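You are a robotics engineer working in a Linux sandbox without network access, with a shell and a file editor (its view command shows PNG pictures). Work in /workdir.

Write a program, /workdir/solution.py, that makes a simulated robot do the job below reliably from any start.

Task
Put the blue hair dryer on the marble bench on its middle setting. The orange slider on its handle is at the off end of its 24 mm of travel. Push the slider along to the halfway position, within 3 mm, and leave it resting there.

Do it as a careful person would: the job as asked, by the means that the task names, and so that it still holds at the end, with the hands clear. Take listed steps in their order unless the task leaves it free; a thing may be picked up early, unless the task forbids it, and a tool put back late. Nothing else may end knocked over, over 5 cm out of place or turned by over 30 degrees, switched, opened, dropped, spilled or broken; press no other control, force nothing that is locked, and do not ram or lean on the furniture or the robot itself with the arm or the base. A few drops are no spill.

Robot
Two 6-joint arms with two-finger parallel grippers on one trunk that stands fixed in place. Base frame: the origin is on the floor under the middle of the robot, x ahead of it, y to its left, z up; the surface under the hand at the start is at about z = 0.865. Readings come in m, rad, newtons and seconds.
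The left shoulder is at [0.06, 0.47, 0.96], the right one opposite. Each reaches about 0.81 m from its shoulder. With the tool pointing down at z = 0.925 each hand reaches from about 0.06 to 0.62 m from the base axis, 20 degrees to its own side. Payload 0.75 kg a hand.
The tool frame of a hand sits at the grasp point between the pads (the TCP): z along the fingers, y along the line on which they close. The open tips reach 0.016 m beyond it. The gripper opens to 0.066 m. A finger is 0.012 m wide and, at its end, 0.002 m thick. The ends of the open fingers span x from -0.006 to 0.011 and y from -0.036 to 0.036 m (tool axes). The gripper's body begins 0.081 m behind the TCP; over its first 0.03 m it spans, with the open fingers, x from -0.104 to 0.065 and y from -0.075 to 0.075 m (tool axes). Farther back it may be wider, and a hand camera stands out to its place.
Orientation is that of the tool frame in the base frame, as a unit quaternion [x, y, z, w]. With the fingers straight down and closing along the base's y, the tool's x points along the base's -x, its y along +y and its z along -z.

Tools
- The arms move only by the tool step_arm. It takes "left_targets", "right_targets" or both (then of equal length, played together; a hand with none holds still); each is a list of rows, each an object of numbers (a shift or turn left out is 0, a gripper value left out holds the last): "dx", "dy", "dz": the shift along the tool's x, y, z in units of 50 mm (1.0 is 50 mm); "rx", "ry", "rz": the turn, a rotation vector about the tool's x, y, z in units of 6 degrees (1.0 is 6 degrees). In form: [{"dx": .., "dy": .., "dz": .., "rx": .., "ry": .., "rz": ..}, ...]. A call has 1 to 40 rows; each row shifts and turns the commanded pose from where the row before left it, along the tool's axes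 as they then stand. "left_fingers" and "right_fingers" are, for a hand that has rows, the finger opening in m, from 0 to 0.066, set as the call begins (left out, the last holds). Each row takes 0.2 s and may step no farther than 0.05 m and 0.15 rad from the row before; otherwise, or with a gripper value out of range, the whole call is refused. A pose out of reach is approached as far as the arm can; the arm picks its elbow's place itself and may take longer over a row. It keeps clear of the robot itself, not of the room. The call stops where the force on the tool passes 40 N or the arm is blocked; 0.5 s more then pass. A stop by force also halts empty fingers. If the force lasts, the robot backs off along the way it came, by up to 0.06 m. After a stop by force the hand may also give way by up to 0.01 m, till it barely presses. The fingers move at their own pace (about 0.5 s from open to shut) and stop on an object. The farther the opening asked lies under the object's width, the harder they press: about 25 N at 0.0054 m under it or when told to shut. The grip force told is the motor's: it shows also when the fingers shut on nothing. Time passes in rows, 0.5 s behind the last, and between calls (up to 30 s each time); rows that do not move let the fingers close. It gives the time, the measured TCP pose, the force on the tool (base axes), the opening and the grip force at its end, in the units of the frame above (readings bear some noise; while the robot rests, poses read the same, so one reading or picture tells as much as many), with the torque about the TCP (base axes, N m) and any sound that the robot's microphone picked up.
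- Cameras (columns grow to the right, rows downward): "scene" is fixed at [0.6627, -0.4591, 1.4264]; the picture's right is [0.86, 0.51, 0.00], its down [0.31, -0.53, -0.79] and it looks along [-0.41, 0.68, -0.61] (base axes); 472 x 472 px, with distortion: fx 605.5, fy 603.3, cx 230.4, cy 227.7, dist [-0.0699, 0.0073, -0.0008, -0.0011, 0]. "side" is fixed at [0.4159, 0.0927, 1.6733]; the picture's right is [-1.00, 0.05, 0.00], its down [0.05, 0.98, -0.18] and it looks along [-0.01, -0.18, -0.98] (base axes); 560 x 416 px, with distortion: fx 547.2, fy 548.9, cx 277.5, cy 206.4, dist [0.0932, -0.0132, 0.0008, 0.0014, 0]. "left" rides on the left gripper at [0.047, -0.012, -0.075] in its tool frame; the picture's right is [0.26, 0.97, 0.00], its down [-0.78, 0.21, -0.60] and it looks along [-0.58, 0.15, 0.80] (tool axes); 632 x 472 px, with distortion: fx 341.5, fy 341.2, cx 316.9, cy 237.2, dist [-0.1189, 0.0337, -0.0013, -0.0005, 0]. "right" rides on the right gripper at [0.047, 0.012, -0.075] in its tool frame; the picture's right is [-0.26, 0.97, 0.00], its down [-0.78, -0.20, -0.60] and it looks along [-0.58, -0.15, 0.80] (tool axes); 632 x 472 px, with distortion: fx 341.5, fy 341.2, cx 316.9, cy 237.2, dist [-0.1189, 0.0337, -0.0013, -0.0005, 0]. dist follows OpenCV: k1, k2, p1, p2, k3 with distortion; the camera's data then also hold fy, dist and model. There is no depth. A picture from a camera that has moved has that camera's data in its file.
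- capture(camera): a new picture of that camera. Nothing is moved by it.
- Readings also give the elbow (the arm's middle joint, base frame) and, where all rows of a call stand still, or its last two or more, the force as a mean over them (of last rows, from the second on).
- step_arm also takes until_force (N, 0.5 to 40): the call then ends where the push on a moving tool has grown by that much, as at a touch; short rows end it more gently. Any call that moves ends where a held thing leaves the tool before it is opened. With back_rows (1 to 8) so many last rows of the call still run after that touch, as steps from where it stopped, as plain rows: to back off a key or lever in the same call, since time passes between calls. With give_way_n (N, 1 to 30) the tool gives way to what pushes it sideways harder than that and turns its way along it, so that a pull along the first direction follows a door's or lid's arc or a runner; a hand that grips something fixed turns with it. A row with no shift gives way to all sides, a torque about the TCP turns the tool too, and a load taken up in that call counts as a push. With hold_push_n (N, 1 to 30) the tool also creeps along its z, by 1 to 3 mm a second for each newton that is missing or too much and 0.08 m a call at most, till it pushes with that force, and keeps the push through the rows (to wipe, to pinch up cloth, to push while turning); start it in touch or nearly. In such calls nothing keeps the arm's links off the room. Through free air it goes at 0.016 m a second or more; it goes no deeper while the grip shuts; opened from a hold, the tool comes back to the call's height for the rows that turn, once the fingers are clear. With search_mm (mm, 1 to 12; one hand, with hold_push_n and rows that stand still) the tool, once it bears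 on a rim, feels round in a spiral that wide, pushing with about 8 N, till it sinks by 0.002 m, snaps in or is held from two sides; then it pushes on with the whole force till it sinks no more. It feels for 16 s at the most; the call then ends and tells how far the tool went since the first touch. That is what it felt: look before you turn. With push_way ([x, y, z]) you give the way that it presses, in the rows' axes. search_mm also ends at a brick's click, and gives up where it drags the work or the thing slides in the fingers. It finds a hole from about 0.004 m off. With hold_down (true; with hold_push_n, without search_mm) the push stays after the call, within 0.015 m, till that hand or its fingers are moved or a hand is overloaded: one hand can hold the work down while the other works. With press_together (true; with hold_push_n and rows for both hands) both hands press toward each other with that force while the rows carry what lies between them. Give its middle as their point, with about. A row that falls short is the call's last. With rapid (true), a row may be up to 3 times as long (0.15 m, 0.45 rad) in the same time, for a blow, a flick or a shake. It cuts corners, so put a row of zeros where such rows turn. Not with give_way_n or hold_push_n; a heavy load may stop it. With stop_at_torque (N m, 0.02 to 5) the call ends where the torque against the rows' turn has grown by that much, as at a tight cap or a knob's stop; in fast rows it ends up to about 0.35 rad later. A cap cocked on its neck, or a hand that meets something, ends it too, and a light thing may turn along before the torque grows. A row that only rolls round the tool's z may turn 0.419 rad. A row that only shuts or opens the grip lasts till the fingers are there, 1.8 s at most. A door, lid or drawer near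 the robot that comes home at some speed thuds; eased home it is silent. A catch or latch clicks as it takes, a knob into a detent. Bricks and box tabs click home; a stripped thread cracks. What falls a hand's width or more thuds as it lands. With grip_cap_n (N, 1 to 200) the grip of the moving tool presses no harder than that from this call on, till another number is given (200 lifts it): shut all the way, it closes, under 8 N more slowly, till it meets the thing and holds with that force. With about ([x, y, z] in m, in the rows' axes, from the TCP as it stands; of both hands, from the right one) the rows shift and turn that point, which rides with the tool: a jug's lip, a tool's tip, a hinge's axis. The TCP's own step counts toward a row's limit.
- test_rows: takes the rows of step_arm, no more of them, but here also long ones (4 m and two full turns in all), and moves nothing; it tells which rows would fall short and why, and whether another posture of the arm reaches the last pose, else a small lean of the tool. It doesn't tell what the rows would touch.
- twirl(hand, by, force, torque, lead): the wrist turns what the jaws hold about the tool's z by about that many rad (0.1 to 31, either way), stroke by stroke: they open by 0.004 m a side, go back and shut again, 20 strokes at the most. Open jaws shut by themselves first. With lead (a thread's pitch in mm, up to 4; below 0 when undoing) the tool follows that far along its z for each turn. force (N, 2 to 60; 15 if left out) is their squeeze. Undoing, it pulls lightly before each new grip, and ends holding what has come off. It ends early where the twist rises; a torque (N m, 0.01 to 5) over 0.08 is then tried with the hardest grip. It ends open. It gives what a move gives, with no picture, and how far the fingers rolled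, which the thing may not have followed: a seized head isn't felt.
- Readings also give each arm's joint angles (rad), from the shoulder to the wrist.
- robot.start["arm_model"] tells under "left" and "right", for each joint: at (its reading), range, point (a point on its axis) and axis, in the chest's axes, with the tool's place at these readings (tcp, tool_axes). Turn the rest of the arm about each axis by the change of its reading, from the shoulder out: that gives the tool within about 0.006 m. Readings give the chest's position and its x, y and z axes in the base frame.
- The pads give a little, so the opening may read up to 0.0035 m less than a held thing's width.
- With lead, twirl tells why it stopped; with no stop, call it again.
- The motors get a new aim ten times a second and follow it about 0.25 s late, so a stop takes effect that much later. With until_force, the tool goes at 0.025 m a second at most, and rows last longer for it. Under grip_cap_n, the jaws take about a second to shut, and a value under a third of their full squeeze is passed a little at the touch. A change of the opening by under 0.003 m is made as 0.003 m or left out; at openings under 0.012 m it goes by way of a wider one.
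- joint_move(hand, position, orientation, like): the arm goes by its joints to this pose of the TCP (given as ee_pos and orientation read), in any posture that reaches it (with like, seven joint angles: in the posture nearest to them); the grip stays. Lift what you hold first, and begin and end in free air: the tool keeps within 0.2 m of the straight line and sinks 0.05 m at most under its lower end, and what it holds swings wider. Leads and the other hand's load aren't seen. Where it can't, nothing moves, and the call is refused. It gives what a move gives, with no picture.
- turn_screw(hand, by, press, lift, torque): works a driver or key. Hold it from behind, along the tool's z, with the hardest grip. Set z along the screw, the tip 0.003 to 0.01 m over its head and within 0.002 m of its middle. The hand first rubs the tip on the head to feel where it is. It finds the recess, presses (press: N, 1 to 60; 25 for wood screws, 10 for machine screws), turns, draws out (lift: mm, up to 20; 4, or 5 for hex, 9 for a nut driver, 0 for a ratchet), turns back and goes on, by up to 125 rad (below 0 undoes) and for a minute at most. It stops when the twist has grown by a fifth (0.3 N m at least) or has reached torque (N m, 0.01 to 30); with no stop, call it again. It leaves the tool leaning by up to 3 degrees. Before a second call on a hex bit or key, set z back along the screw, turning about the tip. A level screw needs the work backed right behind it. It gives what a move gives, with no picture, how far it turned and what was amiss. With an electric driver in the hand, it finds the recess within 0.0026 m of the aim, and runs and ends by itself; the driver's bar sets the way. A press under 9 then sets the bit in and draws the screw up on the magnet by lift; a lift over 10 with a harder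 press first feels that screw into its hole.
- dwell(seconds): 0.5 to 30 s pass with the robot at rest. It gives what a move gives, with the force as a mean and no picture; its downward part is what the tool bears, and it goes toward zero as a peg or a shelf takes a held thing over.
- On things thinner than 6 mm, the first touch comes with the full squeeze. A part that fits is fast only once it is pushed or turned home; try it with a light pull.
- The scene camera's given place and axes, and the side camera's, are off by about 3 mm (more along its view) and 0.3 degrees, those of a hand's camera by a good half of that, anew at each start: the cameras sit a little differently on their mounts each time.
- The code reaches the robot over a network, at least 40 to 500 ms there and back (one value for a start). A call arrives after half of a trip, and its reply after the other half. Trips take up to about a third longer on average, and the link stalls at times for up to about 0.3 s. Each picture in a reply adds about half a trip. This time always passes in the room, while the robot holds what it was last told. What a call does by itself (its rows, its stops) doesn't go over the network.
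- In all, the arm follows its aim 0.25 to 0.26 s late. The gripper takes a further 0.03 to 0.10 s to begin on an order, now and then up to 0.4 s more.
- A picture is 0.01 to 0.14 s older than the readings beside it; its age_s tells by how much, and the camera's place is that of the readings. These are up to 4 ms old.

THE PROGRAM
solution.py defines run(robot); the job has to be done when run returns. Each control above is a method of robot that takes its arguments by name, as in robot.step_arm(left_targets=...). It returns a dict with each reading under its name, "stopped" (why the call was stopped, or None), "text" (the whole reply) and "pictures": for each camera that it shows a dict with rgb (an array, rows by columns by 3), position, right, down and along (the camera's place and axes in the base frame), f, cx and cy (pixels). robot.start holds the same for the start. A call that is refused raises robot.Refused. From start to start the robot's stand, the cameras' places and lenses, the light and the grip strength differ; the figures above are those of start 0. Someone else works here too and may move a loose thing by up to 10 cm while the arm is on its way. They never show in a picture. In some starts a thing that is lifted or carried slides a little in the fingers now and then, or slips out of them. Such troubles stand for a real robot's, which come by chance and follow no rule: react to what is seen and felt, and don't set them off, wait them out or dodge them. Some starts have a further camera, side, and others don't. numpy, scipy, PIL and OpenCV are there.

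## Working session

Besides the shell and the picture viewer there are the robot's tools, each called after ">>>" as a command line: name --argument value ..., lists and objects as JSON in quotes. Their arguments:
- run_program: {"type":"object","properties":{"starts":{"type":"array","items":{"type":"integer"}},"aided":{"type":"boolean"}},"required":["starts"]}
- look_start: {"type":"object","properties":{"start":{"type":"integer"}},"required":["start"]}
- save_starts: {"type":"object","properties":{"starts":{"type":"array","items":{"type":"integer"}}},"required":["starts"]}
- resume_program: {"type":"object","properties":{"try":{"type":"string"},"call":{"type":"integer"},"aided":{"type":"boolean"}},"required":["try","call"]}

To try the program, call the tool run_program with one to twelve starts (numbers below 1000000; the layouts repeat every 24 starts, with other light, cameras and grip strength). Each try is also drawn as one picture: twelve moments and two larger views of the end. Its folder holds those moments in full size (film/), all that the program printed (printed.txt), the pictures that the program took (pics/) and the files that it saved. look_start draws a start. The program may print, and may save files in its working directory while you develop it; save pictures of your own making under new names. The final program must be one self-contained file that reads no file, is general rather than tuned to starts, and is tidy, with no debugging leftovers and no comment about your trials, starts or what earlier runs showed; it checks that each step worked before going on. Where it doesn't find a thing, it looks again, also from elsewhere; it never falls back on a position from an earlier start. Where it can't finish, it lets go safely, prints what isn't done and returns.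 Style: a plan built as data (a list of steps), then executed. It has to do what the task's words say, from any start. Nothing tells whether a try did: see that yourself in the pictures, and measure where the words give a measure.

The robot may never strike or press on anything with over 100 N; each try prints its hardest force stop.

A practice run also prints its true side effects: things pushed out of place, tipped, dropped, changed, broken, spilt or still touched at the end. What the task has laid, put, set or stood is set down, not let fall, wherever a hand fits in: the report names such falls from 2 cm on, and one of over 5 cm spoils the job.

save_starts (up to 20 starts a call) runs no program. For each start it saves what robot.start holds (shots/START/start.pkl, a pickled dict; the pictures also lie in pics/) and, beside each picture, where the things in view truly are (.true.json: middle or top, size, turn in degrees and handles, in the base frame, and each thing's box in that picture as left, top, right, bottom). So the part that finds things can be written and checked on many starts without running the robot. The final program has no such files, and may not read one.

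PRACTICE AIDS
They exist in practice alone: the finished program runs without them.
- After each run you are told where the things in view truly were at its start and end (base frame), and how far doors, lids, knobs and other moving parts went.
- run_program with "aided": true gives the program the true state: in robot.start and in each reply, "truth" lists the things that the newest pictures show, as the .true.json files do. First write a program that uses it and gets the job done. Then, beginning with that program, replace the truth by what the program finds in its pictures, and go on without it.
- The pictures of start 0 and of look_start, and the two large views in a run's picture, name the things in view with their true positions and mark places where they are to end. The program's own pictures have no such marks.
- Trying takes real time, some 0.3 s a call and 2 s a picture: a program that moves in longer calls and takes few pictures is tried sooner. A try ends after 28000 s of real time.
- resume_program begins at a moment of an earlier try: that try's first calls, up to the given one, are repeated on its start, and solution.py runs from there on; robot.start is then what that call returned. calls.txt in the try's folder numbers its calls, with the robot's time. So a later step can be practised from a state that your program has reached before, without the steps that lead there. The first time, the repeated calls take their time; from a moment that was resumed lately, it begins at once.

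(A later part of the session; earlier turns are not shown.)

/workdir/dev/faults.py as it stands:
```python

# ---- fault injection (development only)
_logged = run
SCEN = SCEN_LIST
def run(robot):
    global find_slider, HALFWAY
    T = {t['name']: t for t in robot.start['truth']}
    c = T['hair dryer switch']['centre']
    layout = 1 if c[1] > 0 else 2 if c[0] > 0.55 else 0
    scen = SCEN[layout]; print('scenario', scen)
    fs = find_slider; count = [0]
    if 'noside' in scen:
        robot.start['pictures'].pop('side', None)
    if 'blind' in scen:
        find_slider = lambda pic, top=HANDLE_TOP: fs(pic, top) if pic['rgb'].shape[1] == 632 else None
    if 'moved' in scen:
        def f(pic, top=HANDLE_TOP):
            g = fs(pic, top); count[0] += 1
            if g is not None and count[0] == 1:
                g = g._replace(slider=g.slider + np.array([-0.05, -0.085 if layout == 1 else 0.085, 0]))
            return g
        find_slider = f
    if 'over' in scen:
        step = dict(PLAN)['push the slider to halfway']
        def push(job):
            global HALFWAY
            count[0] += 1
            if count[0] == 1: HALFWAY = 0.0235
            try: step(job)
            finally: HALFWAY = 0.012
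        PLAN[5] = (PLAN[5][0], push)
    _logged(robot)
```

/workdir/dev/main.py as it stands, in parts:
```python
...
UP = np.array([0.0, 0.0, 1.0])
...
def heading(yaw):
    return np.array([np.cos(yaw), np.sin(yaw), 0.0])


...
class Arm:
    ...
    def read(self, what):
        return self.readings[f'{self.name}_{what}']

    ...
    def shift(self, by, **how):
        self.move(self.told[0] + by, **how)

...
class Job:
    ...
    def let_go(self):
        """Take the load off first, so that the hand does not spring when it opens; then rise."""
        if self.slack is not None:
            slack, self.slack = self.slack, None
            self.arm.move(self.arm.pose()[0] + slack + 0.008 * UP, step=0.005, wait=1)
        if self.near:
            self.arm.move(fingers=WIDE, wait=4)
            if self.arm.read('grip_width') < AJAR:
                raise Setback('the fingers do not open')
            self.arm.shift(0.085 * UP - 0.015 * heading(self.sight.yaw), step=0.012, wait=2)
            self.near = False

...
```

>>> run_program --starts '[12,13,14]' --aided true

```text
start 12: the program ran to its end; ended at 44 s after 41 calls; force stops 0; side effects: none; picture: runs/012_start12/film.png
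truly, at the start (base frame, m): hair dryer switch middle [0.523, -0.025, 0.926], slid to 0.0 (shut 0.0, open 0.024); hair dryer cool button middle [0.574, -0.025, 0.924], slid to -0.0 (shut 0.0, open 0.003); hair dryer middle [0.573, -0.06, 0.907], turned -90.0 degrees; hair straightener switch middle [0.539, -0.337, 0.903], turned to -0.0 degrees (shut 0.0, open 18.0); hot towel cabinet switch middle [0.628, 0.075, 0.93], turned to -0.0 degrees (shut 0.0, open 18.0); white flannel middle [0.556, 0.297, 0.868], its own corners [[0.478, 0.381, 0.868], [0.473, 0.224, 0.869], [0.63, 0.217, 0.87], [0.635, 0.373, 0.869]], 100% lying open; hot towel cabinet door middle [0.64, 0.239, 0.974], turned to 0.0 degrees (shut 0.0, open 105.0); hair straightener middle [0.54, -0.445, 0.882], turned -90.0 degrees; heated roller set switch middle [0.719, -0.262, 0.909], turned to -0.0 degrees (shut 0.0, open 18.0); hair straightener jaw middle [0.54, -0.495, 0.905], turned to -0.0 degrees (shut 0.0, open 10.0)
truly, at the end (base frame, m): hair dryer switch middle [0.534, -0.024, 0.926], slid to 0.012 (shut 0.0, open 0.024); hair dryer cool button middle [0.573, -0.024, 0.924], slid to -0.0 (shut 0.0, open 0.003); hair dryer middle [0.572, -0.059, 0.907], turned -90.0 degrees; hot towel cabinet switch middle [0.628, 0.075, 0.93], turned to -0.0 degrees (shut 0.0, open 18.0); hair straightener switch middle [0.539, -0.337, 0.903], turned to -0.0 degrees (shut 0.0, open 18.0); white flannel middle [0.556, 0.297, 0.868], its own corners [[0.478, 0.381, 0.868], [0.473, 0.224, 0.869], [0.63, 0.217, 0.87], [0.635, 0.373, 0.869]], 100% lying open; hot towel cabinet door middle [0.64, 0.239, 0.974], turned to 0.0 degrees (shut 0.0, open 105.0); hair straightener middle [0.54, -0.445, 0.882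], turned -90.0 degrees; heated roller set switch middle [0.719, -0.262, 0.909], turned to -0.0 degrees (shut 0.0, open 18.0); heated roller middle [0.772, -0.096, 0.939], turned -90.0 degrees; heated roller middle [0.772, -0.138, 0.939], turned -10.0 degrees; heated roller middle [0.772, -0.18, 0.939], turned 70.0 degrees; hair dryer cord middle [0.758, -0.019, 0.888]; heated roller middle [0.772, -0.222, 0.939], turned 150.0 degrees; heated roller set lid middle [0.799, -0.18, 0.983], turned to -0.0 degrees (shut 0.0, open 98.0); wax disc middle [0.655, -0.4, 0.886], turned -90.0 degrees
truly, parts that move: hair dryer switch slides from 0 (shut) to 24 (open) mm: 0 at the start, 0 to 12 on the way, 12 at the end; hair dryer cool button slides from 0 (shut) to 3 (open) mm: -0 at the start, -0 to -0 on the way, -0 at the end; hair straightener switch turns from 0 (shut) to 18 (open) degrees: -0 at the start, -0 to -0 on the way, -0 at the end; hot towel cabinet switch turns from 0 (shut) to 18 (open) degrees: -0 at the start, -0 to -0 on the way, -0 at the end; hot towel cabinet door turns from 0 (shut) to 105 (open) degrees: 0 at the start, 0 to 0 on the way, 0 at the end; heated roller set switch turns from 0 (shut) to 18 (open) degrees: -0 at the start, -0 to -0 on the way, -0 at the end; hair straightener jaw turns from 0 (shut) to 10 (open) degrees: -0 at the start, -0 to -0 on the way, -0 at the end; heated roller set lid turns from 0 (shut) to 98 (open) degrees: -0 at the start, -0 to -0 on the way, -0 at the end
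scenario blind
The slider rests at 11.5 mm of its 24 mm: the middle setting.

start 13: the program ran to its end; ended at 58 s after 39 calls; force stops 0; side effects: none; picture: runs/012_start13/film.png
truly, at the start (base frame, m): hair dryer switch middle [0.523, 0.025, 0.926], slid to 0.0 (shut 0.0, open 0.024); hair straightener switch middle [0.539, -0.287, 0.903], turned to -0.0 degrees (shut 0.0, open 18.0); hair dryer cool button middle [0.574, 0.025, 0.924], slid to -0.0 (shut 0.0, open 0.003); hot towel cabinet switch middle [0.628, 0.125, 0.93], turned to -0.0 degrees (shut 0.0, open 18.0); hot towel cabinet door middle [0.64, 0.289, 0.974], turned to 0.0 degrees (shut 0.0, open 105.0); white flannel middle [0.556, 0.347, 0.868], its own corners [[0.478, 0.431, 0.868], [0.473, 0.274, 0.869], [0.63, 0.266, 0.87], [0.635, 0.423, 0.869]], 100% lying open; hair dryer middle [0.573, -0.01, 0.907], turned -90.0 degrees; hair straightener middle [0.54, -0.395, 0.882], turned -90.0 degrees; hair straightener jaw middle [0.54, -0.445, 0.905], turned to -0.0 degrees (shut 0.0, open 10.0); heated roller set switch middle [0.719, -0.212, 0.909], turned to -0.0 degrees (shut 0.0, open 18.0); wax disc middle [0.655, -0.35, 0.886], turned -90.0 degrees; wax disc middle [0.655, -0.35, 0.872], turned -90.0 degrees
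truly, at the end (base frame, m): hair dryer switch middle [0.531, 0.025, 0.926], slid to 0.0119 (shut 0.0, open 0.024); hair dryer cool button middle [0.57, 0.025, 0.924], slid to -0.0 (shut 0.0, open 0.003); hot towel cabinet switch middle [0.628, 0.125, 0.93], turned to -0.0 degrees (shut 0.0, open 18.0); hair dryer middle [0.569, -0.01, 0.907], turned -89.0 degrees; hair straightener switch middle [0.539, -0.287, 0.903], turned to -0.0 degrees (shut 0.0, open 18.0); hot towel cabinet door middle [0.64, 0.289, 0.974], turned to 0.0 degrees (shut 0.0, open 105.0); hair straightener middle [0.54, -0.395, 0.882], turned -90.0 degrees; hair straightener jaw middle [0.54, -0.445, 0.905], turned to -0.0 degrees (shut 0.0, open 10.0); white flannel middle [0.556, 0.347, 0.868], its own corners [[0.478, 0.431, 0.868], [0.473, 0.274, 0.869], [0.63, 0.266, 0.87], [0.635, 0.423, 0.869]], 100% lying open; hot towel cabinet middle [0.761, 0.26, 0.97], turned -90.0 degrees; hair dryer cord middle [0.757, 0.031, 0.888]; heated roller middle [0.772, -0.046, 0.939], turned -90.0 degrees; wax disc middle [0.655, -0.35, 0.886], turned -90.0 degrees; heated roller middle [0.772, -0.088, 0.939], turned -10.0 degrees; wax disc middle [0.655, -0.35, 0.872], turned -90.0 degrees
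truly, parts that move: hair dryer switch slides from 0 (shut) to 24 (open) mm: 0 at the start, 0 to 11.9 on the way, 11.9 at the end; hair straightener switch turns from 0 (shut) to 18 (open) degrees: -0 at the start, -0 to -0 on the way, -0 at the end; hair dryer cool button slides from 0 (shut) to 3 (open) mm: -0 at the start, -0 to -0 on the way, -0 at the end; hot towel cabinet switch turns from 0 (shut) to 18 (open) degrees: -0 at the start, -0 to -0 on the way, -0 at the end; hot towel cabinet door turns from 0 (shut) to 105 (open) degrees: 0 at the start, 0 to 0 on the way, 0 at the end; hair straightener jaw turns from 0 (shut) to 10 (open) degrees: -0 at the start, -0 to -0 on the way, -0 at the end; heated roller set switch turns from 0 (shut) to 18 (open) degrees: -0 at the start, -0 to -0 on the way, -0 at the end; heated roller set lid turns from 0 (shut) to 98 (open) degrees: -0 at the start, -0 to -0 on the way, -0 at the end
scenario noside moved
Could not bring a hand over its handle: the handle is not where it was.
The slider rests at 12.1 mm of its 24 mm: the middle setting.

start 14: the program ran to its end; ended at 79 s after 79 calls; force stops 0; side effects: none; picture: runs/012_start14/film.png
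truly, at the start (base frame, m): hair dryer switch middle [0.573, -0.025, 0.926], slid to 0.0 (shut 0.0, open 0.024); white flannel middle [0.606, 0.297, 0.868], its own corners [[0.528, 0.381, 0.868], [0.523, 0.224, 0.869], [0.68, 0.217, 0.87], [0.685, 0.373, 0.869]], 100% lying open; hair straightener switch middle [0.589, -0.337, 0.903], turned to -0.0 degrees (shut 0.0, open 18.0); hair dryer cool button middle [0.624, -0.025, 0.924], slid to -0.0 (shut 0.0, open 0.003); hot towel cabinet switch middle [0.678, 0.075, 0.93], turned to -0.0 degrees (shut 0.0, open 18.0); hot towel cabinet door middle [0.69, 0.239, 0.974], turned to 0.0 degrees (shut 0.0, open 105.0); hair dryer middle [0.623, -0.06, 0.907], turned -90.0 degrees; hair straightener middle [0.59, -0.445, 0.882], turned -90.0 degrees
truly, at the end (base frame, m): hair dryer switch middle [0.582, -0.025, 0.926], slid to 0.012 (shut 0.0, open 0.024); hair dryer cool button middle [0.621, -0.025, 0.924], slid to -0.0 (shut 0.0, open 0.003); hair dryer middle [0.62, -0.06, 0.907], turned -90.0 degrees; hair straightener switch middle [0.589, -0.337, 0.903], turned to -0.0 degrees (shut 0.0, open 18.0); hot towel cabinet switch middle [0.678, 0.075, 0.93], turned to -0.0 degrees (shut 0.0, open 18.0); white flannel middle [0.606, 0.297, 0.868], its own corners [[0.528, 0.381, 0.868], [0.523, 0.224, 0.869], [0.68, 0.217, 0.87], [0.685, 0.373, 0.869]], 100% lying open; hair straightener middle [0.59, -0.445, 0.882], turned -90.0 degrees; hot towel cabinet door middle [0.69, 0.239, 0.974], turned to 0.0 degrees (shut 0.0, open 105.0)
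truly, parts that move: hair dryer switch slides from 0 (shut) to 24 (open) mm: 0 at the start, 0 to 24 on the way, 12 at the end; hair straightener switch turns from 0 (shut) to 18 (open) degrees: -0 at the start, -0 to -0 on the way, -0 at the end; hair dryer cool button slides from 0 (shut) to 3 (open) mm: -0 at the start, -0 to -0 on the way, -0 at the end; hot towel cabinet switch turns from 0 (shut) to 18 (open) degrees: -0 at the start, -0 to -0 on the way, -0 at the end; hot towel cabinet door turns from 0 (shut) to 105 (open) degrees: 0 at the start, 0 to 0 on the way, 0 at the end; heated roller set switch turns from 0 (shut) to 18 (open) degrees: -0 at the start, -0 to -0 on the way, -0 at the end; heated roller set lid turns from 0 (shut) to 98 (open) degrees: -0 at the start, -0 to -0 on the way, -0 at the end
scenario over
Could not let go: the right arm fell short (out of reach).
While withdrawing: the right arm fell short (out of reach).
While withdrawing: the right arm fell short (out of reach).
While withdrawing: the right arm fell short (out of reach).
The slider rests at 11.6 mm of its 24 mm: the middle setting.
```

```bash
cd /workdir; cut -c1-200 runs/012_start14/out.txt | sed -n '10,75p'; python - <<'EOF'
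import pickle,numpy as np
L=pickle.load(open('/workdir/runs/012_start14/log.pkl','rb'))
for n,k,r in L:
    if n=='step_arm' and 'out of reach' in r['text']:
        print('-----',len(k['right_targets']), r['stopped'], r['right_joint angles']); print([l for l in r['text'].split('\n') if 'reach' in l])
m=L[0][2]['arm_model']['right']; print(m['range'])
EOF
```

```text
17 r [557.3 -22.2 948.3] F [-17 -20  -1] w50.0   TRUE 0.0 [0.623, -0.06] -90.0 | err [-0.6 -0.4  1.1] rel [-4.5  0.   5.6] see -0.4 yaw -0.7 
18 r [563.  -22.8 942.8] F [-18 -21  -1] w50.0   TRUE 0.0 [0.623, -0.06] -90.0 | err [-1.5 -0.9  0.8] rel [ 1.  -0.5  0.5] see -0.5 yaw -0.7 
20 r [563.6 -21.5 942.7] F [-13 -15  -1] w16.7   TRUE 0.2 [0.623, -0.061] -89.0 
23 r [564.9 -21.1 941.9] F [10 15 19] w16.7   TRUE 1.9 [0.623, -0.061] -90.0 | err [ 7.5  0.7 35. ] rel [1.7 1.9 0.4] see 1.4 yaw -0.2 
24 r [564.9 -21.  942. ] F [-10 -13  14] w16.7   TRUE 1.9 [0.623, -0.061] -90.0 | err [ 5.   0.8 35.1] rel [1.7 1.9 0.4] see 1.4 yaw -0.1 
25 r [567.1 -20.8 942. ] F [-15 -16  14] w16.7   TRUE 4.1 [0.623, -0.061] -90.0 | err [ 4.7  1.  35.1] rel [1.8 2.1 0.3] see 3.6 yaw -0.1 
26 r [570.5 -21.  941.9] F [-13 -18  12] w16.7   TRUE 7.6 [0.623, -0.061] -90.0 | err [ 5.6  0.8 35. ] rel [1.7 1.9 0.6] see 7.0 yaw -0.1 
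27 r [573.3 -21.  941.9] F [-11 -17  12] w16.7   TRUE 10.3 [0.623, -0.061] -90.0 | err [ 5.9  0.8 35. ] rel [1.7 1.8 1.1] see 9.7 yaw -0.1 
28 r [574.5 -21.  941.8] F [-12 -16  12] w16.7 click  TRUE 11.6 [0.623, -0.061] -90.0 | err [ 4.6  0.8 34.9] rel [1.6 1.7 1. ] see 11.1 yaw -0.1 
29 r [576.7 -20.9 941.7] F [-17 -19  14] w16.7   TRUE 13.7 [0.623, -0.061] -90.0 | err [ 4.3  0.9 34.8] rel [1.4 1.8 1. ] see 13.2 yaw -0.2 
30 r [580.  -21.1 941.7] F [-14 -20  12] w16.7   TRUE 17.0 [0.623, -0.061] -90.0 | err [ 5.1  0.7 34.8] rel [1.3 1.5 1.4] see 16.5 yaw -0.1 
31 r [582.1 -20.9 941.9] F [-14 -18  12] w16.7   TRUE 19.2 [0.623, -0.061] -90.0 | err [ 4.7  0.9 35. ] rel [0.4 1.9 1.8] see 19.0 yaw -0.2 
32 r [583.9 -21.2 941.6] F [-12 -13  13] w16.7   TRUE 20.8 [0.623, -0.061] -90.0 | err [ 4.2  0.6 34.7] rel [1.1 1.5 1.7] see 20.4 yaw -0.3 
33 r [586.5 -21.  941.8] F [-12 -16  11] w16.7 click  TRUE 23.6 [0.623, -0.061] -90.0 | err [ 5.3  0.8 34.9] rel [1.1 1.7 1.9] see 23.1 yaw -0.2 
36 r [587.  -20.7 944.5] F [-20 -26  -4] w16.7   TRUE 23.8 [0.622, -0.06] -90.0 
38 r [587.6 -20.5 947.2] F [-17 -20  -2] w65.8   TRUE 23.9 [0.621, -0.06] -90.0 
40 r [ 577.   -22.  1004.5] F [-3 -5  1] w65.8   TRUE 23.9 [0.621, -0.06] -90.0 
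41 r [ 576.7  -21.8 1004.2] F [0 0 0] w65.8   TRUE 23.9 [0.621, -0.06] -90.0 
42 r [ 573.6  -23.  1016.7] F [-3 -5  1] w65.8   TRUE 24.0 [0.621, -0.06] -90.0 
44 r [ 573.7  -23.1 1019.5] F [-2 -4  3] w65.8   TRUE 24.0 [0.621, -0.06] -90.0 
44 r [ 572.2  -23.3 1022.7] F [-1 -4  2] w65.8   TRUE 24.0 [0.621, -0.06] -90.0 
46 r [ 572.   -23.2 1022.9] F [-1 -4  3] w65.8   TRUE 24.0 [0.621, -0.06] -90.0 
47 r [ 569.7  -24.7 1020.7] F [ 1  0 -2] w65.8   TRUE 24.0 [0.621, -0.06] -90.0 
50 r [ 381.4  -98.8 1069.5] F [10 16  4] w65.8   TRUE 24.0 [0.621, -0.06] -90.0 
52 r [ 539.   -31.5 1009.6] F [-13 -17  -1] w49.8   TRUE 24.0 [0.621, -0.06] -90.0 | err [-3.3 -2.6 13.2] rel [-44.   -9.   66.9] see 23.8 yaw -0.2 
54 r [553.1 -21.  971.8] F [-14 -21  -1] w49.8   TRUE 24.0 [0.621, -0.06] -90.0 | err [-1.1 -1.9 14.3] rel [-28.2   0.1  29.4] see 23.7 yaw -0.1 
56 r [563.2 -19.  957.1] F [-13 -16   1] w49.8   TRUE 24.0 [0.621, -0.06] -90.0 | err [-3.2  0.2 14. ] rel [-18.1   1.7  15.5] see 23.7 yaw 0.1 
57 r [575.2 -20.5 946.5] F [-17 -20   1] w49.8   TRUE 24.0 [0.621, -0.06] -90.0 | err [-3.3  0.5 13.9] rel [-6.2  0.3  6. ] see 23.7 yaw 0.1 
58 r [584.7 -21.1 940. ] F [-17 -21   1] w49.8   TRUE 24.0 [0.621, -0.06] -90.0 | err [-2.   0.2 13.1] rel [ 3.4 -0.4  0.5] see 23.5 yaw 0.1 
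60 r [585.3 -19.6 940.6] F [-18 -23   0] w16.7   TRUE 24.0 [0.621, -0.061] -89.0 
63 r [585.4 -19.1 939.9] F [ 9 15 16] w16.8   TRUE 24.0 [0.621, -0.06] -89.0 | err [ 5.6  2.2 47.4] rel [4.2 1.8 0.7] see 23.6 yaw 0.5 
64 r [585.4 -19.2 939.9] F [ 9 13 17] w16.8   TRUE 24.0 [0.621, -0.06] -89.0 | err [ 8.1  2.1 47.4] rel [4.  1.6 0.8] see 23.6 yaw 0.5 
65 r [584.2 -19.4 939.8] F [17 19 15] w16.8   TRUE 23.0 [0.621, -0.06] -89.0 | err [ 9.4  1.9 47.3] rel [4.2 2.  0.4] see 22.6 yaw 0.6 
66 r [580.7 -19.1 939.9] F [14 17 15] w16.8   TRUE 19.6 [0.621, -0.06] -89.0 | err [ 8.4  2.2 47.4] rel [4.6 1.9 0.5] see 18.8 yaw 0.6 
67 r [578.3 -19.2 940. ] F [14 16 16] w16.8   TRUE 17.1 [0.621, -0.06] -89.0 | err [ 8.5  2.2 47.5] rel [4.4 1.9 0.2] see 16.6 yaw 0.7 
68 r [575.3 -19.  940. ] F [10 14 15] w16.8   TRUE 13.8 [0.621, -0.06] -89.0 | err [ 7.8  2.4 47.5] rel [4.9 2.2 0. ] see 13.2 yaw 0.7 
69 r [574.9 -19.  940. ] F [ 8  9 16] w16.8   TRUE 13.4 [0.621, -0.06] -89.0 | err [ 8.4  2.4 47.5] rel [ 4.6  2.2 -0. ] see 13.0 yaw 0.7 
72 r [574.5 -18.3 942.9] F [-18 -25  -3] w16.8 click  TRUE 12.0 [0.621, -0.06] -90.0 
74 r [575.5 -18.1 944.5] F [ -8 -11   0] w65.9   TRUE 12.0 [0.62, -0.06] -90.0 
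76 r [ 562.9  -17.6 1004.4] F [ 0 -2 -8] w65.9   TRUE 12.0 [0.62, -0.06] -90.0 | err [  1.    1.7 -15.5] rel [-8.3  2.8 63.4] see 11.6 yaw -0.6 
79 r [ 382.9  -97.7 1071.8] F [11 17  3] w65.9   TRUE 12.0 [0.62, -0.06] -90.0 
----- 10 None [0.89, 1.061, 0.0, 0.241, -0.677, 1.288, -2.232]
['right hand out of reach, approached as far as the arm can: row 6 (row 6: the arm is stretched; short by 0.006 m and 0.0 rad)']
----- 10 None [0.894, 1.047, 0.0, 0.227, -0.675, 1.309, -2.246]
['right hand out of reach, approached as far as the arm can: row 2 (row 2: the arm is stretched; short by 0.009 m and 0.0 rad)']
----- 10 None [0.895, 1.045, 0.0, 0.213, -0.674, 1.318, -2.253]
['right hand out of reach, approached as far as the arm can: row 1 (row 1: the arm is stretched; short by 0.006 m and 0.0 rad)']
----- 10 None [0.897, 1.049, 0.0, 0.206, -0.67, 1.339, -2.265]
['right hand out of reach, approached as far as the arm can: row 2 (row 2: the arm is stretched; short by 0.012 m and 0.0 rad)']
[[-3.05433, 3.05433], [-1.81514, 1.22173], [0.0, 0.0], [0.03491, 3.10669], [-3.05433, 3.05433], [-1.8326, 2.19911], [-3.05433, 3.05433]]
```

```bash
cd /workdir; python - <<'EOF'
p='dev/main.py'; s=open(p).read()
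s=s.replace("""            self.arm.shift(0.085 * UP - 0.015 * heading(self.sight.yaw), step=0.012, wait=2)
""","""            self.arm.shift(0.085 * UP - 0.045 * heading(self.sight.yaw), step=0.012, wait=2)
""")
s=s.replace("so that the hand does not spring when it opens; then rise.","so that the hand does not spring when it opens; then rise the way it came.")
open(p,'w').write(s)
EOF
cat dev/main.py dev/tail.py > solution.py; sed "s/SCEN_LIST/['noside moved', 'blind', 'over']/" dev/faults.py >> solution.py
```

```text
(no output)
```

>>> run_program --starts '[15,16,14]' --aided true

```text
start 15: the program ran to its end; ended at 69 s after 47 calls; force stops 0; side effects: none; picture: runs/013_start15/film.png
truly, at the start (base frame, m): hair dryer switch middle [0.523, -0.025, 0.926], slid to 0.0 (shut 0.0, open 0.024); hair dryer cool button middle [0.574, -0.025, 0.924], slid to -0.0 (shut 0.0, open 0.003); hot towel cabinet switch middle [0.628, 0.075, 0.93], turned to -0.0 degrees (shut 0.0, open 18.0); hair straightener switch middle [0.539, -0.337, 0.903], turned to -0.0 degrees (shut 0.0, open 18.0); hair dryer middle [0.573, -0.06, 0.907], turned -90.0 degrees; white flannel middle [0.556, 0.297, 0.868], its own corners [[0.478, 0.381, 0.868], [0.473, 0.224, 0.869], [0.63, 0.217, 0.87], [0.635, 0.373, 0.869]], 100% lying open; hot towel cabinet door middle [0.64, 0.239, 0.974], turned to 0.0 degrees (shut 0.0, open 105.0); hair straightener middle [0.54, -0.445, 0.882], turned -90.0 degrees; heated roller set switch middle [0.719, -0.262, 0.909], turned to -0.0 degrees (shut 0.0, open 18.0); hair straightener jaw middle [0.54, -0.495, 0.905], turned to -0.0 degrees (shut 0.0, open 10.0); hot towel cabinet middle [0.761, 0.21, 0.97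], turned -90.0 degrees; wax disc middle [0.655, -0.4, 0.886], turned -90.0 degrees
truly, at the end (base frame, m): hair dryer switch middle [0.523, -0.025, 0.926], slid to 0.0 (shut 0.0, open 0.024); hair dryer cool button middle [0.574, -0.025, 0.924], slid to -0.0 (shut 0.0, open 0.003); hair dryer middle [0.573, -0.06, 0.907], turned -90.0 degrees; hot towel cabinet switch middle [0.628, 0.075, 0.93], turned to -0.0 degrees (shut 0.0, open 18.0); hair straightener switch middle [0.539, -0.337, 0.903], turned to -0.0 degrees (shut 0.0, open 18.0); white flannel middle [0.556, 0.297, 0.868], its own corners [[0.478, 0.381, 0.868], [0.473, 0.224, 0.869], [0.63, 0.217, 0.87], [0.635, 0.373, 0.869]], 100% lying open; hot towel cabinet door middle [0.64, 0.239, 0.974], turned to 0.0 degrees (shut 0.0, open 105.0); hair straightener middle [0.54, -0.445, 0.882], turned -90.0 degrees; heated roller set switch middle [0.719, -0.262, 0.909], turned to -0.0 degrees (shut 0.0, open 18.0); heated roller middle [0.772, -0.096, 0.939], turned -90.0 degrees; heated roller middle [0.772, -0.138, 0.939], turned -10.0 degrees; hair dryer cord middle [0.758, -0.019, 0.888]; heated roller middle [0.772, -0.18, 0.939], turned 70.0 degrees; heated roller middle [0.772, -0.222, 0.939], turned 150.0 degrees; heated roller set lid middle [0.799, -0.18, 0.983], turned to -0.0 degrees (shut 0.0, open 98.0)
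truly, parts that move: hair dryer switch slides from 0 (shut) to 24 (open) mm: 0 at the start, 0 to 0 on the way, 0 at the end; hair dryer cool button slides from 0 (shut) to 3 (open) mm: -0 at the start, -0 to -0 on the way, -0 at the end; hot towel cabinet switch turns from 0 (shut) to 18 (open) degrees: -0 at the start, -0 to -0 on the way, -0 at the end; hair straightener switch turns from 0 (shut) to 18 (open) degrees: -0 at the start, -0 to -0 on the way, -0 at the end; hot towel cabinet door turns from 0 (shut) to 105 (open) degrees: 0 at the start, 0 to 0 on the way, 0 at the end; heated roller set switch turns from 0 (shut) to 18 (open) degrees: -0 at the start, -0 to -0 on the way, -0 at the end; hair straightener jaw turns from 0 (shut) to 10 (open) degrees: -0 at the start, -0 to -0 on the way, -0 at the end; heated roller set lid turns from 0 (shut) to 98 (open) degrees: -0 at the start, -0 to -0 on the way, -0 at the end
scenario noside moved
Could not bring a hand over its handle: the handle is not where it was.
Could not lower the fingers beside the slider: the handle is not in clear view.
Could not lower the fingers beside the slider: the handle is not in clear view.
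Could not lower the fingers beside the slider: the handle is not in clear view.
Could not lower the fingers beside the slider: the handle is not in clear view.
Not done: the slider was not seen to rest at the middle setting.

start 16: the program ran to its end; ended at 54 s after 44 calls; force stops 0; side effects: none; picture: runs/013_start16/film.png
truly, at the start (base frame, m): hair dryer switch middle [0.523, 0.025, 0.926], slid to 0.0 (shut 0.0, open 0.024); hair dryer cool button middle [0.574, 0.025, 0.924], slid to -0.0 (shut 0.0, open 0.003); hair straightener switch middle [0.539, -0.287, 0.903], turned to -0.0 degrees (shut 0.0, open 18.0); hair dryer middle [0.573, -0.01, 0.907], turned -90.0 degrees; hair straightener middle [0.54, -0.395, 0.882], turned -90.0 degrees; hot towel cabinet switch middle [0.628, 0.125, 0.93], turned to -0.0 degrees (shut 0.0, open 18.0); hot towel cabinet door middle [0.64, 0.289, 0.974], turned to 0.0 degrees (shut 0.0, open 105.0); white flannel middle [0.556, 0.347, 0.868], its own corners [[0.478, 0.431, 0.868], [0.473, 0.274, 0.869], [0.63, 0.267, 0.87], [0.635, 0.423, 0.869]], 100% lying open; hair straightener jaw middle [0.54, -0.445, 0.905], turned to -0.0 degrees (shut 0.0, open 10.0); heated roller set switch middle [0.719, -0.212, 0.909], turned to -0.0 degrees (shut 0.0, open 18.0); wax disc middle [0.655, -0.35, 0.886], turned -90.0 degrees; wax disc middle [0.655, -0.35, 0.872], turned -90.0 degrees; heated roller middle [0.772, -0.13, 0.939], turned 70.0 degrees; heated roller middle [0.772, -0.088, 0.939], turned -10.0 degrees
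truly, at the end (base frame, m): hair dryer switch middle [0.536, 0.023, 0.926], slid to 0.012 (shut 0.0, open 0.024); hair dryer cool button middle [0.575, 0.023, 0.924], slid to -0.0 (shut 0.0, open 0.003); hot towel cabinet switch middle [0.628, 0.125, 0.93], turned to -0.0 degrees (shut 0.0, open 18.0); hair dryer middle [0.574, -0.012, 0.907], turned -89.0 degrees; hair straightener switch middle [0.539, -0.287, 0.903], turned to -0.0 degrees (shut 0.0, open 18.0); hot towel cabinet door middle [0.64, 0.289, 0.974], turned to 0.0 degrees (shut 0.0, open 105.0); hair straightener middle [0.54, -0.395, 0.882], turned -90.0 degrees; hair straightener jaw middle [0.54, -0.445, 0.905], turned to -0.0 degrees (shut 0.0, open 10.0); white flannel middle [0.556, 0.347, 0.868], its own corners [[0.478, 0.431, 0.868], [0.473, 0.274, 0.869], [0.63, 0.267, 0.87], [0.635, 0.423, 0.869]], 100% lying open; hair dryer cord middle [0.758, 0.03, 0.888]; hot towel cabinet middle [0.761, 0.26, 0.97], turned -90.0 degrees; heated roller middle [0.772, -0.046, 0.939], turned -90.0 degrees; wax disc middle [0.655, -0.35, 0.886], turned -90.0 degrees; wax disc middle [0.655, -0.35, 0.872], turned -90.0 degrees; heated roller middle [0.772, -0.088, 0.939], turned -10.0 degrees
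truly, parts that move: hair dryer switch slides from 0 (shut) to 24 (open) mm: 0 at the start, 0 to 12.1 on the way, 12 at the end; hair dryer cool button slides from 0 (shut) to 3 (open) mm: -0 at the start, -0 to -0 on the way, -0 at the end; hair straightener switch turns from 0 (shut) to 18 (open) degrees: -0 at the start, -0 to -0 on the way, -0 at the end; hot towel cabinet switch turns from 0 (shut) to 18 (open) degrees: -0 at the start, -0 to -0 on the way, -0 at the end; hot towel cabinet door turns from 0 (shut) to 105 (open) degrees: 0 at the start, 0 to 0 on the way, 0 at the end; hair straightener jaw turns from 0 (shut) to 10 (open) degrees: -0 at the start, -0 to -0 on the way, -0 at the end; heated roller set switch turns from 0 (shut) to 18 (open) degrees: -0 at the start, -0 to -0 on the way, -0 at the end; heated roller set lid turns from 0 (shut) to 98 (open) degrees: -0 at the start, -0 to -0 on the way, -0 at the end
scenario blind
The slider rests at 12.5 mm of its 24 mm: the middle setting.

start 14: the program ran to its end; ended at 71 s after 73 calls; force stops 0; side effects: none; picture: runs/013_start14/film.png
truly, at the start (base frame, m): hair dryer switch middle [0.573, -0.025, 0.926], slid to 0.0 (shut 0.0, open 0.024); white flannel middle [0.606, 0.297, 0.868], its own corners [[0.528, 0.381, 0.868], [0.523, 0.224, 0.869], [0.68, 0.217, 0.87], [0.685, 0.373, 0.869]], 100% lying open; hair straightener switch middle [0.589, -0.337, 0.903], turned to -0.0 degrees (shut 0.0, open 18.0); hair dryer cool button middle [0.624, -0.025, 0.924], slid to -0.0 (shut 0.0, open 0.003); hot towel cabinet switch middle [0.678, 0.075, 0.93], turned to -0.0 degrees (shut 0.0, open 18.0); hot towel cabinet door middle [0.69, 0.239, 0.974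], turned to 0.0 degrees (shut 0.0, open 105.0); hair dryer middle [0.623, -0.06, 0.907], turned -90.0 degrees; hair straightener middle [0.59, -0.445, 0.882], turned -90.0 degrees
truly, at the end (base frame, m): hair dryer switch middle [0.583, -0.025, 0.926], slid to 0.012 (shut 0.0, open 0.024); hair dryer cool button middle [0.622, -0.025, 0.924], slid to -0.0 (shut 0.0, open 0.003); hair dryer middle [0.621, -0.06, 0.907], turned -90.0 degrees; hair straightener switch middle [0.589, -0.337, 0.903], turned to -0.0 degrees (shut 0.0, open 18.0); hot towel cabinet switch middle [0.678, 0.075, 0.93], turned to -0.0 degrees (shut 0.0, open 18.0); white flannel middle [0.606, 0.297, 0.868], its own corners [[0.528, 0.381, 0.868], [0.523, 0.224, 0.869], [0.68, 0.217, 0.87], [0.685, 0.373, 0.869]], 100% lying open; hair straightener middle [0.59, -0.445, 0.882], turned -90.0 degrees; hot towel cabinet door middle [0.69, 0.239, 0.974], turned to 0.0 degrees (shut 0.0, open 105.0); heated roller set switch middle [0.769, -0.262, 0.909], turned to -0.0 degrees (shut 0.0, open 18.0)
truly, parts that move: hair dryer switch slides from 0 (shut) to 24 (open) mm: 0 at the start, 0 to 24 on the way, 12 at the end; hair straightener switch turns from 0 (shut) to 18 (open) degrees: -0 at the start, -0 to -0 on the way, -0 at the end; hair dryer cool button slides from 0 (shut) to 3 (open) mm: -0 at the start, -0 to -0 on the way, -0 at the end; hot towel cabinet switch turns from 0 (shut) to 18 (open) degrees: -0 at the start, -0 to -0 on the way, -0 at the end; hot towel cabinet door turns from 0 (shut) to 105 (open) degrees: 0 at the start, 0 to 0 on the way, 0 at the end; heated roller set switch turns from 0 (shut) to 18 (open) degrees: -0 at the start, -0 to -0 on the way,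 -0 at the end; heated roller set lid turns from 0 (shut) to 98 (open) degrees: -0 at the start, -0 to -0 on the way, -0 at the end
scenario over
Could not see the slider rest at halfway: the slider rests at 23.6 mm.
The slider rests at 11.7 mm of its 24 mm: the middle setting.
```

```bash
cd /workdir; cut -c1-200 runs/013_start15/out.txt | sed -n '1,30p'; cat dev/spots.py; cat dev/tread.py; ls runs/013_start15/pics | head -40
```

```text
pads [array([11.5,  1.7, 14.1]), array([ 8.6,  3.4, 19. ])]

2 r [ 272.6 -296.8 1088.6] F [9 7 6] w66.0   TRUE 0.0 [0.573, -0.06] -90.0 
3 l [ 380.8   97.7 1059.6] F [ 12 -18   6] w66.0   TRUE 0.0 [0.573, -0.06] -90.0 
6 l [ 380.9   98.5 1060.1] F [  9 -15   4] w66.0   TRUE 0.0 [0.573, -0.06] -90.0 
10 l [ 380.4   98.5 1060.2] F [ 2 -1 -6] w66.0   TRUE 0.0 [0.573, -0.06] -90.0 
11 l [ 418.7   73.8 1010.6] F [ 2 -3  6] w49.9   TRUE 0.0 [0.573, -0.06] -90.0 | err [0.7 1.6 9.5] rel [-96.6  87.3  65.1] see 0.0 yaw -0.3 
12 l [ 381.2   97.3 1055.7] F [ 0  0 -9] w66.0   TRUE 0.0 [0.573, -0.06] -90.0 
14 l [ 272.5  297.  1090.7] F [ 9 -9  5] w66.0   TRUE 0.0 [0.573, -0.06] -90.0 
16 r [ 377.5 -104.7 1070.2] F [ -8 -14  -6] w66.0   TRUE 0.0 [0.573, -0.06] -90.0 
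20 r [ 379.  -101.1 1072.2] F [-4 -7 -3] w66.0   TRUE 0.0 [0.573, -0.06] -90.0 
23 r [ 378.4 -100.8 1072.1] F [-2 -2  1] w66.0   TRUE 0.0 [0.573, -0.06] -90.0 
25 r [470.3 -15.7 997.3] F [-12 -23  -4] w49.9   TRUE 0.0 [0.573, -0.06] -90.0 | err [ 0.6 -1.   1.6] rel [-48.   20.3  65.2] see 0.4 yaw -0.7 
27 r [485.7 -34.9 941.8] F [13 22 -2] w49.9   TRUE 0.0 [0.573, -0.06] -90.0 | err [  0.3   0.9 -16.7] NONE 
30 r [485.7 -35.  942.1] F [-1  0  1] w66.0   TRUE 0.0 [0.573, -0.06] -90.0 
32 r [ 440.9  -34.5 1023.8] F [ 1  0 -8] w66.0   TRUE 0.0 [0.573, -0.06] -90.0 
34 r [ 382.4  -94.  1061.2] F [ 9 16  4] w66.0   TRUE 0.0 [0.573, -0.06] -90.0 
35 r [ 381.2  -94.7 1060.3] F [10 16  4] w66.0   TRUE 0.0 [0.573, -0.06] -90.0 
36 r [468.2 -16.4 997.7] F [-11 -22  -3] w49.9   TRUE 0.0 [0.573, -0.06] -90.0 | err [-1.5 -1.7  2. ] rel [-49.9  19.5  65.5] see 0.3 yaw -0.7 
38 r [484.8 -32.7 941.2] F [12 22 -2] w49.9   TRUE 0.0 [0.573, -0.06] -90.0 | err [ -2.6   2.2 -17. ] NONE 
41 r [484.9 -32.8 941.5] F [-1 -5  0] w66.0   TRUE 0.0 [0.573, -0.06] -90.0 
44 r [ 442.9  -32.8 1025.3] F [ 3  4 -6] w66.0   TRUE 0.0 [0.573, -0.06] -90.0 
45 r [ 381.1  -93.4 1062. ] F [ 9 17  5] w66.0   TRUE 0.0 [0.573, -0.06] -90.0 
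46 r [ 380.3  -93.9 1061.4] F [ 9 17  4] w66.0   TRUE 0.0 [0.573, -0.06] -90.0 
48 r [467.8 -14.8 997.1] F [-12 -22  -4] w49.9   TRUE 0.0 [0.573, -0.06] -90.0 | err [-1.8 -0.1  1.4] rel [-50.2  21.3  64.8] see 0.4 yaw -0.8 
50 r [485.5 -35.4 942.1] F [11 22 -2] w49.9   TRUE 0.0 [0.573, -0.06] -90.0 | err [ -2.1   1.2 -16.8] NONE 
53 r [485.6 -35.4 942.3] F [0 0 0] w66.0   TRUE 0.0 [0.573, -0.06] -90.0 
56 r [ 442.6  -34.7 1025. ] F [-1 -1 -8] w66.0   TRUE 0.0 [0.573, -0.06] -90.0 
57 r [ 382.6  -95.3 1062.2] F [10 17  4] w66.0   TRUE 0.0 [0.573, -0.06] -90.0 
58 r [ 381.8  -95.9 1061.7] F [10 17  3] w66.0   TRUE 0.0 [0.573, -0.06] -90.0 
import sys;sys.path.insert(0,'/workdir/dev')
import main,pickle,numpy as np
from main import *
def sights(run):
    L=pickle.load(open(f'/workdir/runs/{run}/log.pkl','rb'));o=[]
    for i,(n,k,r) in enumerate(L):
        if n=='sight':
            c=L[i-1][2];o.append((c['pictures'][k['hand']],k,{t['name']:t for t in c.get('truth') or []}))
    return o
def draw(p,top):
    marks=[];fs=main.find_spot
    def spy(*a):
        r=fs(*a);marks.append((r,a[6]));return r
    main.find_spot=spy;s=read_handle(p,top);main.find_spot=fs
    g=find_slider(p,top);w,v,_=tints(p);yaw=s.yaw if s else g.yaw
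    P=grid(g.slider,yaw,np.arange(-300,450)*.00016,np.arange(-110,110)*.00016)
    rgb=np.stack([np.nan_to_num(sample(p,p['rgb'][...,k].astype(float),P)) for k in(2,1,0)],-1)
    rgb=255*(rgb/255)**.7
    vi=np.repeat(np.clip((np.nan_to_num(sample(p,v,P))+.1)/.9,0,1)[...,None]*255,3,2)
    out=[]
    for im in(rgb,vi):
        im=im.astype('uint8').copy()
        for m,r in marks:
            if m is not None:
                d=m-g.slider;cv2.circle(im,(int(d@heading(yaw)/.00016+300),int(d@heading(yaw+np.pi/2)/.00016+110)),int(r/.00016),(0,0,255),1)
        out.append(im)
    cv2.putText(out[0],'none' if s is None else '%.1f z%.1f'%(s.setting*1e3,s.slider[2]*1e3),(3,16),0,.6,(0,255,255),1)
    return np.hstack(out)
if __name__=='__main__':
    S=sights(sys.argv[1])
    cv2.imwrite('/workdir/z.png',np.vstack([draw(S[int(i)][0],S[int(i)][1]['top']) for i in sys.argv[2:]]))
import sys;sys.path.insert(0,'/workdir/dev')
from spots import *
import glob,time
from multiprocessing import Pool
def one(run):
    cv2.setNumThreads(1)
    o=[]
    for i,(p,k,T) in enumerate(sights(run)):
        m=read_marks(p,k['top']);s=read_handle(p,k['top'])
        o.append(dict(run=run,i=i,marks=m,s=s and tuple(s),eye=np.array(p['position']),k=k,now=T.get('hair dryer switch',{}).get('now'),T={n:T[n]['centre'] for n in('hair dryer switch','hair dryer cool button') if n in T}))
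    return o
if __name__=='__main__':
    runs=[r.split('/')[-1] for a in sys.argv[1:] for r in sorted(glob.glob(f'/workdir/runs/{a}*'))]
    R=Pool(4).map(one,runs);pickle.dump(R,open('/workdir/dev/reads.pkl','wb'))
    for o in R:
        print(o[0]['run'],'set err',*['None' if x['s'] is None else '%.1f'%((x['s'][2]-(x['now'] or 0))*1e3) for x in o])
        print('      z',*['None' if x['s'] is None else '%.1f'%(x['s'][0][2]*1e3-900) for x in o])
000_left.json
000_left.png
000_right.json
000_right.png
000_scene.json
000_scene.png
000_side.json
000_side.png
001_scene.json
001_scene.png
008_left.json
008_left.png
011_scene.json
011_scene.png
018_right.json
018_right.png
021_right.json
021_right.png
026_scene.json
026_scene.png
029_right.json
029_right.png
031_right.json
031_right.png
036_scene.json
036_scene.png
039_right.json
039_right.png
041_right.json
041_right.png
046_scene.json
046_scene.png
049_right.json
049_right.png
051_right.json
051_right.png
```

```bash
cd /workdir; python - <<'EOF'
import cv2,numpy as np
a=[cv2.imread(f'runs/013_start15/pics/{n}_right.png') for n in('018','021')]
cv2.imwrite('z.png',np.hstack(a))
import pickle
L=pickle.load(open('/workdir/runs/013_start15/log.pkl','rb'))
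for n,k,r in L[10:26]:
    if n=='step_arm' and 'right_targets' in k: print(len(k['right_targets']), r['right_joint angles'], r['right_ee_pos'])
print()
L=pickle.load(open('/workdir/runs/012_start12/log.pkl','rb'))
for n,k,r in L[:36]:
    if n=='step_arm' and 'right_targets' in k: print(len(k['right_targets']), r['right_joint angles'], r['right_ee_pos'])
EOF
grep -h -A1 "w49.9\|w50.0\|w49.8" runs/01[01]*/out.txt | cut -c1-110 | awk 'BEGIN{p=""} {print}' | grep -E "rel \[ *-[2-9][0-9]" | sed 's/TRUE[^|]*//' | head -50
```

```text
8 [1.03, 0.227, 0.0, 1.325, -0.447, 1.33, 1.077] [0.3775, -0.1047, 1.0702]
13 [1.035, 0.237, 0.0, 1.307, -0.461, 1.332, -0.476] [0.379, -0.1011, 1.0722]
13 [1.037, 0.239, 0.0, 1.307, -0.459, 1.333, -2.047] [0.3784, -0.1008, 1.0721]
6 [1.068, 0.696, 0.0, 0.958, -0.846, 1.216, -1.77] [0.4703, -0.0157, 0.9973]
7 [1.012, 0.663, 0.0, 1.203, -0.901, 0.984, -1.716] [0.4857, -0.0349, 0.9418]
5 [1.012, 0.661, 0.0, 1.203, -0.901, 0.984, -1.716] [0.4857, -0.035, 0.9421]
11 [1.091, 0.518, 0.0, 1.175, -0.843, 1.161, -1.815] [0.4409, -0.0345, 1.0238]
4 [1.038, 0.271, 0.0, 1.297, -0.466, 1.321, -2.049] [0.3824, -0.094, 1.0612]
1 [1.038, 0.269, 0.0, 1.3, -0.463, 1.323, -2.049] [0.3812, -0.0947, 1.0603]

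5 [0.693, -0.272, 0.0, 1.77, 0.0, 1.644, 0.696] [0.2721, -0.2937, 1.0868]
8 [1.037, 0.22, 0.0, 1.328, -0.45, 1.333, 1.087] [0.3745, -0.1046, 1.0728]
13 [1.037, 0.236, 0.0, 1.309, -0.459, 1.333, -0.473] [0.3781, -0.1014, 1.0727]
13 [1.037, 0.236, 0.0, 1.304, -0.459, 1.333, -2.044] [0.3788, -0.1007, 1.0741]
3 [1.112, 0.377, 0.0, 1.145, -0.801, 1.258, -1.913] [0.4188, -0.0526, 1.1025]
3 [1.038, 0.274, 0.0, 1.293, -0.469, 1.326, -2.046] [0.3828, -0.0948, 1.0615]
7 [1.019, 0.607, 0.0, 1.119, -0.845, 1.056, -1.819] [0.4829, -0.0308, 0.9969]
5 [1.018, 0.651, 0.0, 1.117, -0.871, 1.011, -1.775] [0.4887, -0.0225, 0.9756]
4 [0.995, 0.679, 0.0, 1.127, -0.885, 0.97, -1.758] [0.5001, -0.0261, 0.9581]
3 [0.983, 0.714, 0.0, 1.115, -0.887, 0.948, -1.761] [0.5078, -0.0258, 0.9425]
3 [0.967, 0.745, 0.0, 1.061, -0.873, 0.948, -1.792] [0.5185, -0.0237, 0.9415]
5 [0.967, 0.745, 0.0, 1.061, -0.873, 0.948, -1.794] [0.5188, -0.0236, 0.9414]
9 [0.974, 0.735, 0.0, 1.115, -0.969, 0.902, -1.688] [0.5198, -0.0227, 0.9408]
1 [0.974, 0.735, 0.0, 1.115, -0.969, 0.901, -1.688] [0.5198, -0.0226, 0.9408]
13 r [516.1 -30.3 998.5] F [-13 -19  -3] w49.9   | err [-4.2 -1.4 -0.8] rel [-39
15 r [527.4 -15.7 962.5] F [-10 -16  -1] w49.9   | err [-0.4 -0.6  1.4] rel [-29
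12 r [470.3 -26.4 998.8] F [-11 -19  -1] w49.9   | err [-2.5 -2.5  0.8] rel [-39
13 r [478.7 -14.5 985.5] F [2 5 5] w49.9   | err [-1.9  0.3  5.6] rel [-30.6  -0
12 l [ 475.    29.6 1003.7] F [-10  16  -2] w49.9   | err [0.2 2.2 0.9] rel [-36
14 l [478.6  24.  964.9] F [ 2 -4  6] w49.9   | err [-0.5 -0.7  4.7] rel [-33.2 
14 r [524.4 -25.4 999. ] F [-15 -20  -2] w49.9   | err [-2.6 -0.1  1.3] rel [-33
16 r [527.6 -17.2 975.6] F [-2  0  4] w49.9   | err [-0.9  1.9  6.9] rel [-29.6 
16 r [489.3 -34.5 967.9] F [1 4 5] w50.0   | err [-0.1  1.3  6.7] rel [-32.2   2
15 r [532.6 -22.8 968.4] F [4 5 6] w50.0   | err [-0.1  1.4  6.8] rel [-30.2   3
13 l [474.5  31.2 997.2] F [-10  16  -1] w50.0   | err [-0.3  2.8  0.6] rel [-35.6   4.1  65.1] see 0.2 yaw -2
15 l [476.8  23.8 966.7] F [ 1 -3  5] w50.0   | err [-1.6 -2.   7.2] rel [-33.6  -3.5  34.3] see 0.4 yaw -2.0 
12 r [ 474.9  -24.1 1004. ] F [-11 -18  -3] w50.0   | err [-0.4 -1.5  1.8] rel [-45.8  15.   68.5] see 0.2 yaw
15 r [488.3 -35.3 967.4] F [1 3 5] w50.0   | err [-0.9  1.8  5.7] rel [-33.2   2.1  31.5] see 0.3 yaw -0.6 
13 r [517.4 -27.3 999.5] F [-14 -20  -1] w50.0   | err [-6.1  0.1  0.3] rel [-46.3  -0.6  64.9] see 0.3 yaw -1
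16 r [535.1 -26.1 963.6] F [-15 -19  -1] w50.0   | err [-2.6 -0.1  1.3] rel [-28.5   1.1  28.4] see 0.3 yaw -1
12 r [ 471.4  -28.6 1002.7] F [-12 -19  -4] w49.9   | err [-1.6 -1.1  2.6] rel [-46.8  10.2  73.1] see 0.5 yaw
14 r [487.2 -33.6 961.5] F [ 0 -1  4] w49.9   | err [-0.6  2.4  6.5] rel [-32.8   5.3  30.3] see 0.6 yaw -2.4 
12 l [ 472.2   28.5 1002.9] F [-9 16 -1] w49.9   | err [-0.4  2.3  2.5] rel [-33.3  10.6  67.7] see 0.2 yaw -2
15 l [474.4  18.  967.7] F [ 2 -3  6] w49.9   | err [0.5 0.4 7.1] rel [-31.3  -1.   32.2] see 0.4 yaw -2.5 
30 l [ 470.4   30.4 1002. ] F [-7 13  0] w49.9   | err [-2.2  4.1  1.6] rel [-35.   12.5  66.7] see 0.2 yaw -2
32 l [474.6  16.2 969.7] F [ 2 -2  6] w49.9   | err [-1.1  0.5  8. ] rel [-31.1  -2.6  33.9] see 0.4 yaw -2.4 
12 r [523.6 -26.  998.5] F [-14 -18  -3] w50.0   | err [-3.8 -1.7  1.2] rel [-43.8   9.2  68.7] see 0.5 yaw -1
14 r [537.6 -30.  958.5] F [-12 -16  -1] w50.0   | err [-1.8  1.7  1.9] rel [-30.9   3.9  26.9] see 0.6 yaw -1
13 r [ 470.9  -29.8 1002.1] F [-11 -16  -1] w49.9   | err [-1.6 -0.8  3.4] rel [-43.2  -3.5  60. ] see -0.1 ya
16 r [482.4 -24.7 973.2] F [0 3 7] w49.9   | err [-1.4  1.2  6.4] rel [-30.7   0.9  31.2] see -0.0 yaw 0.7 
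12 l [474.6  24.2 998.4] F [-13  19  -2] w50.0   | err [-1.4  2.7  0.8] rel [-37.1   0.6  66.7] see 0.4 yaw 2.
14 l [480.7  20.3 961. ] F [-9 17 -2] w50.0   | err [-0.5  1.4  2. ] rel [-32.1  -4.9  29.4] see 0.7 yaw 2.6 
```

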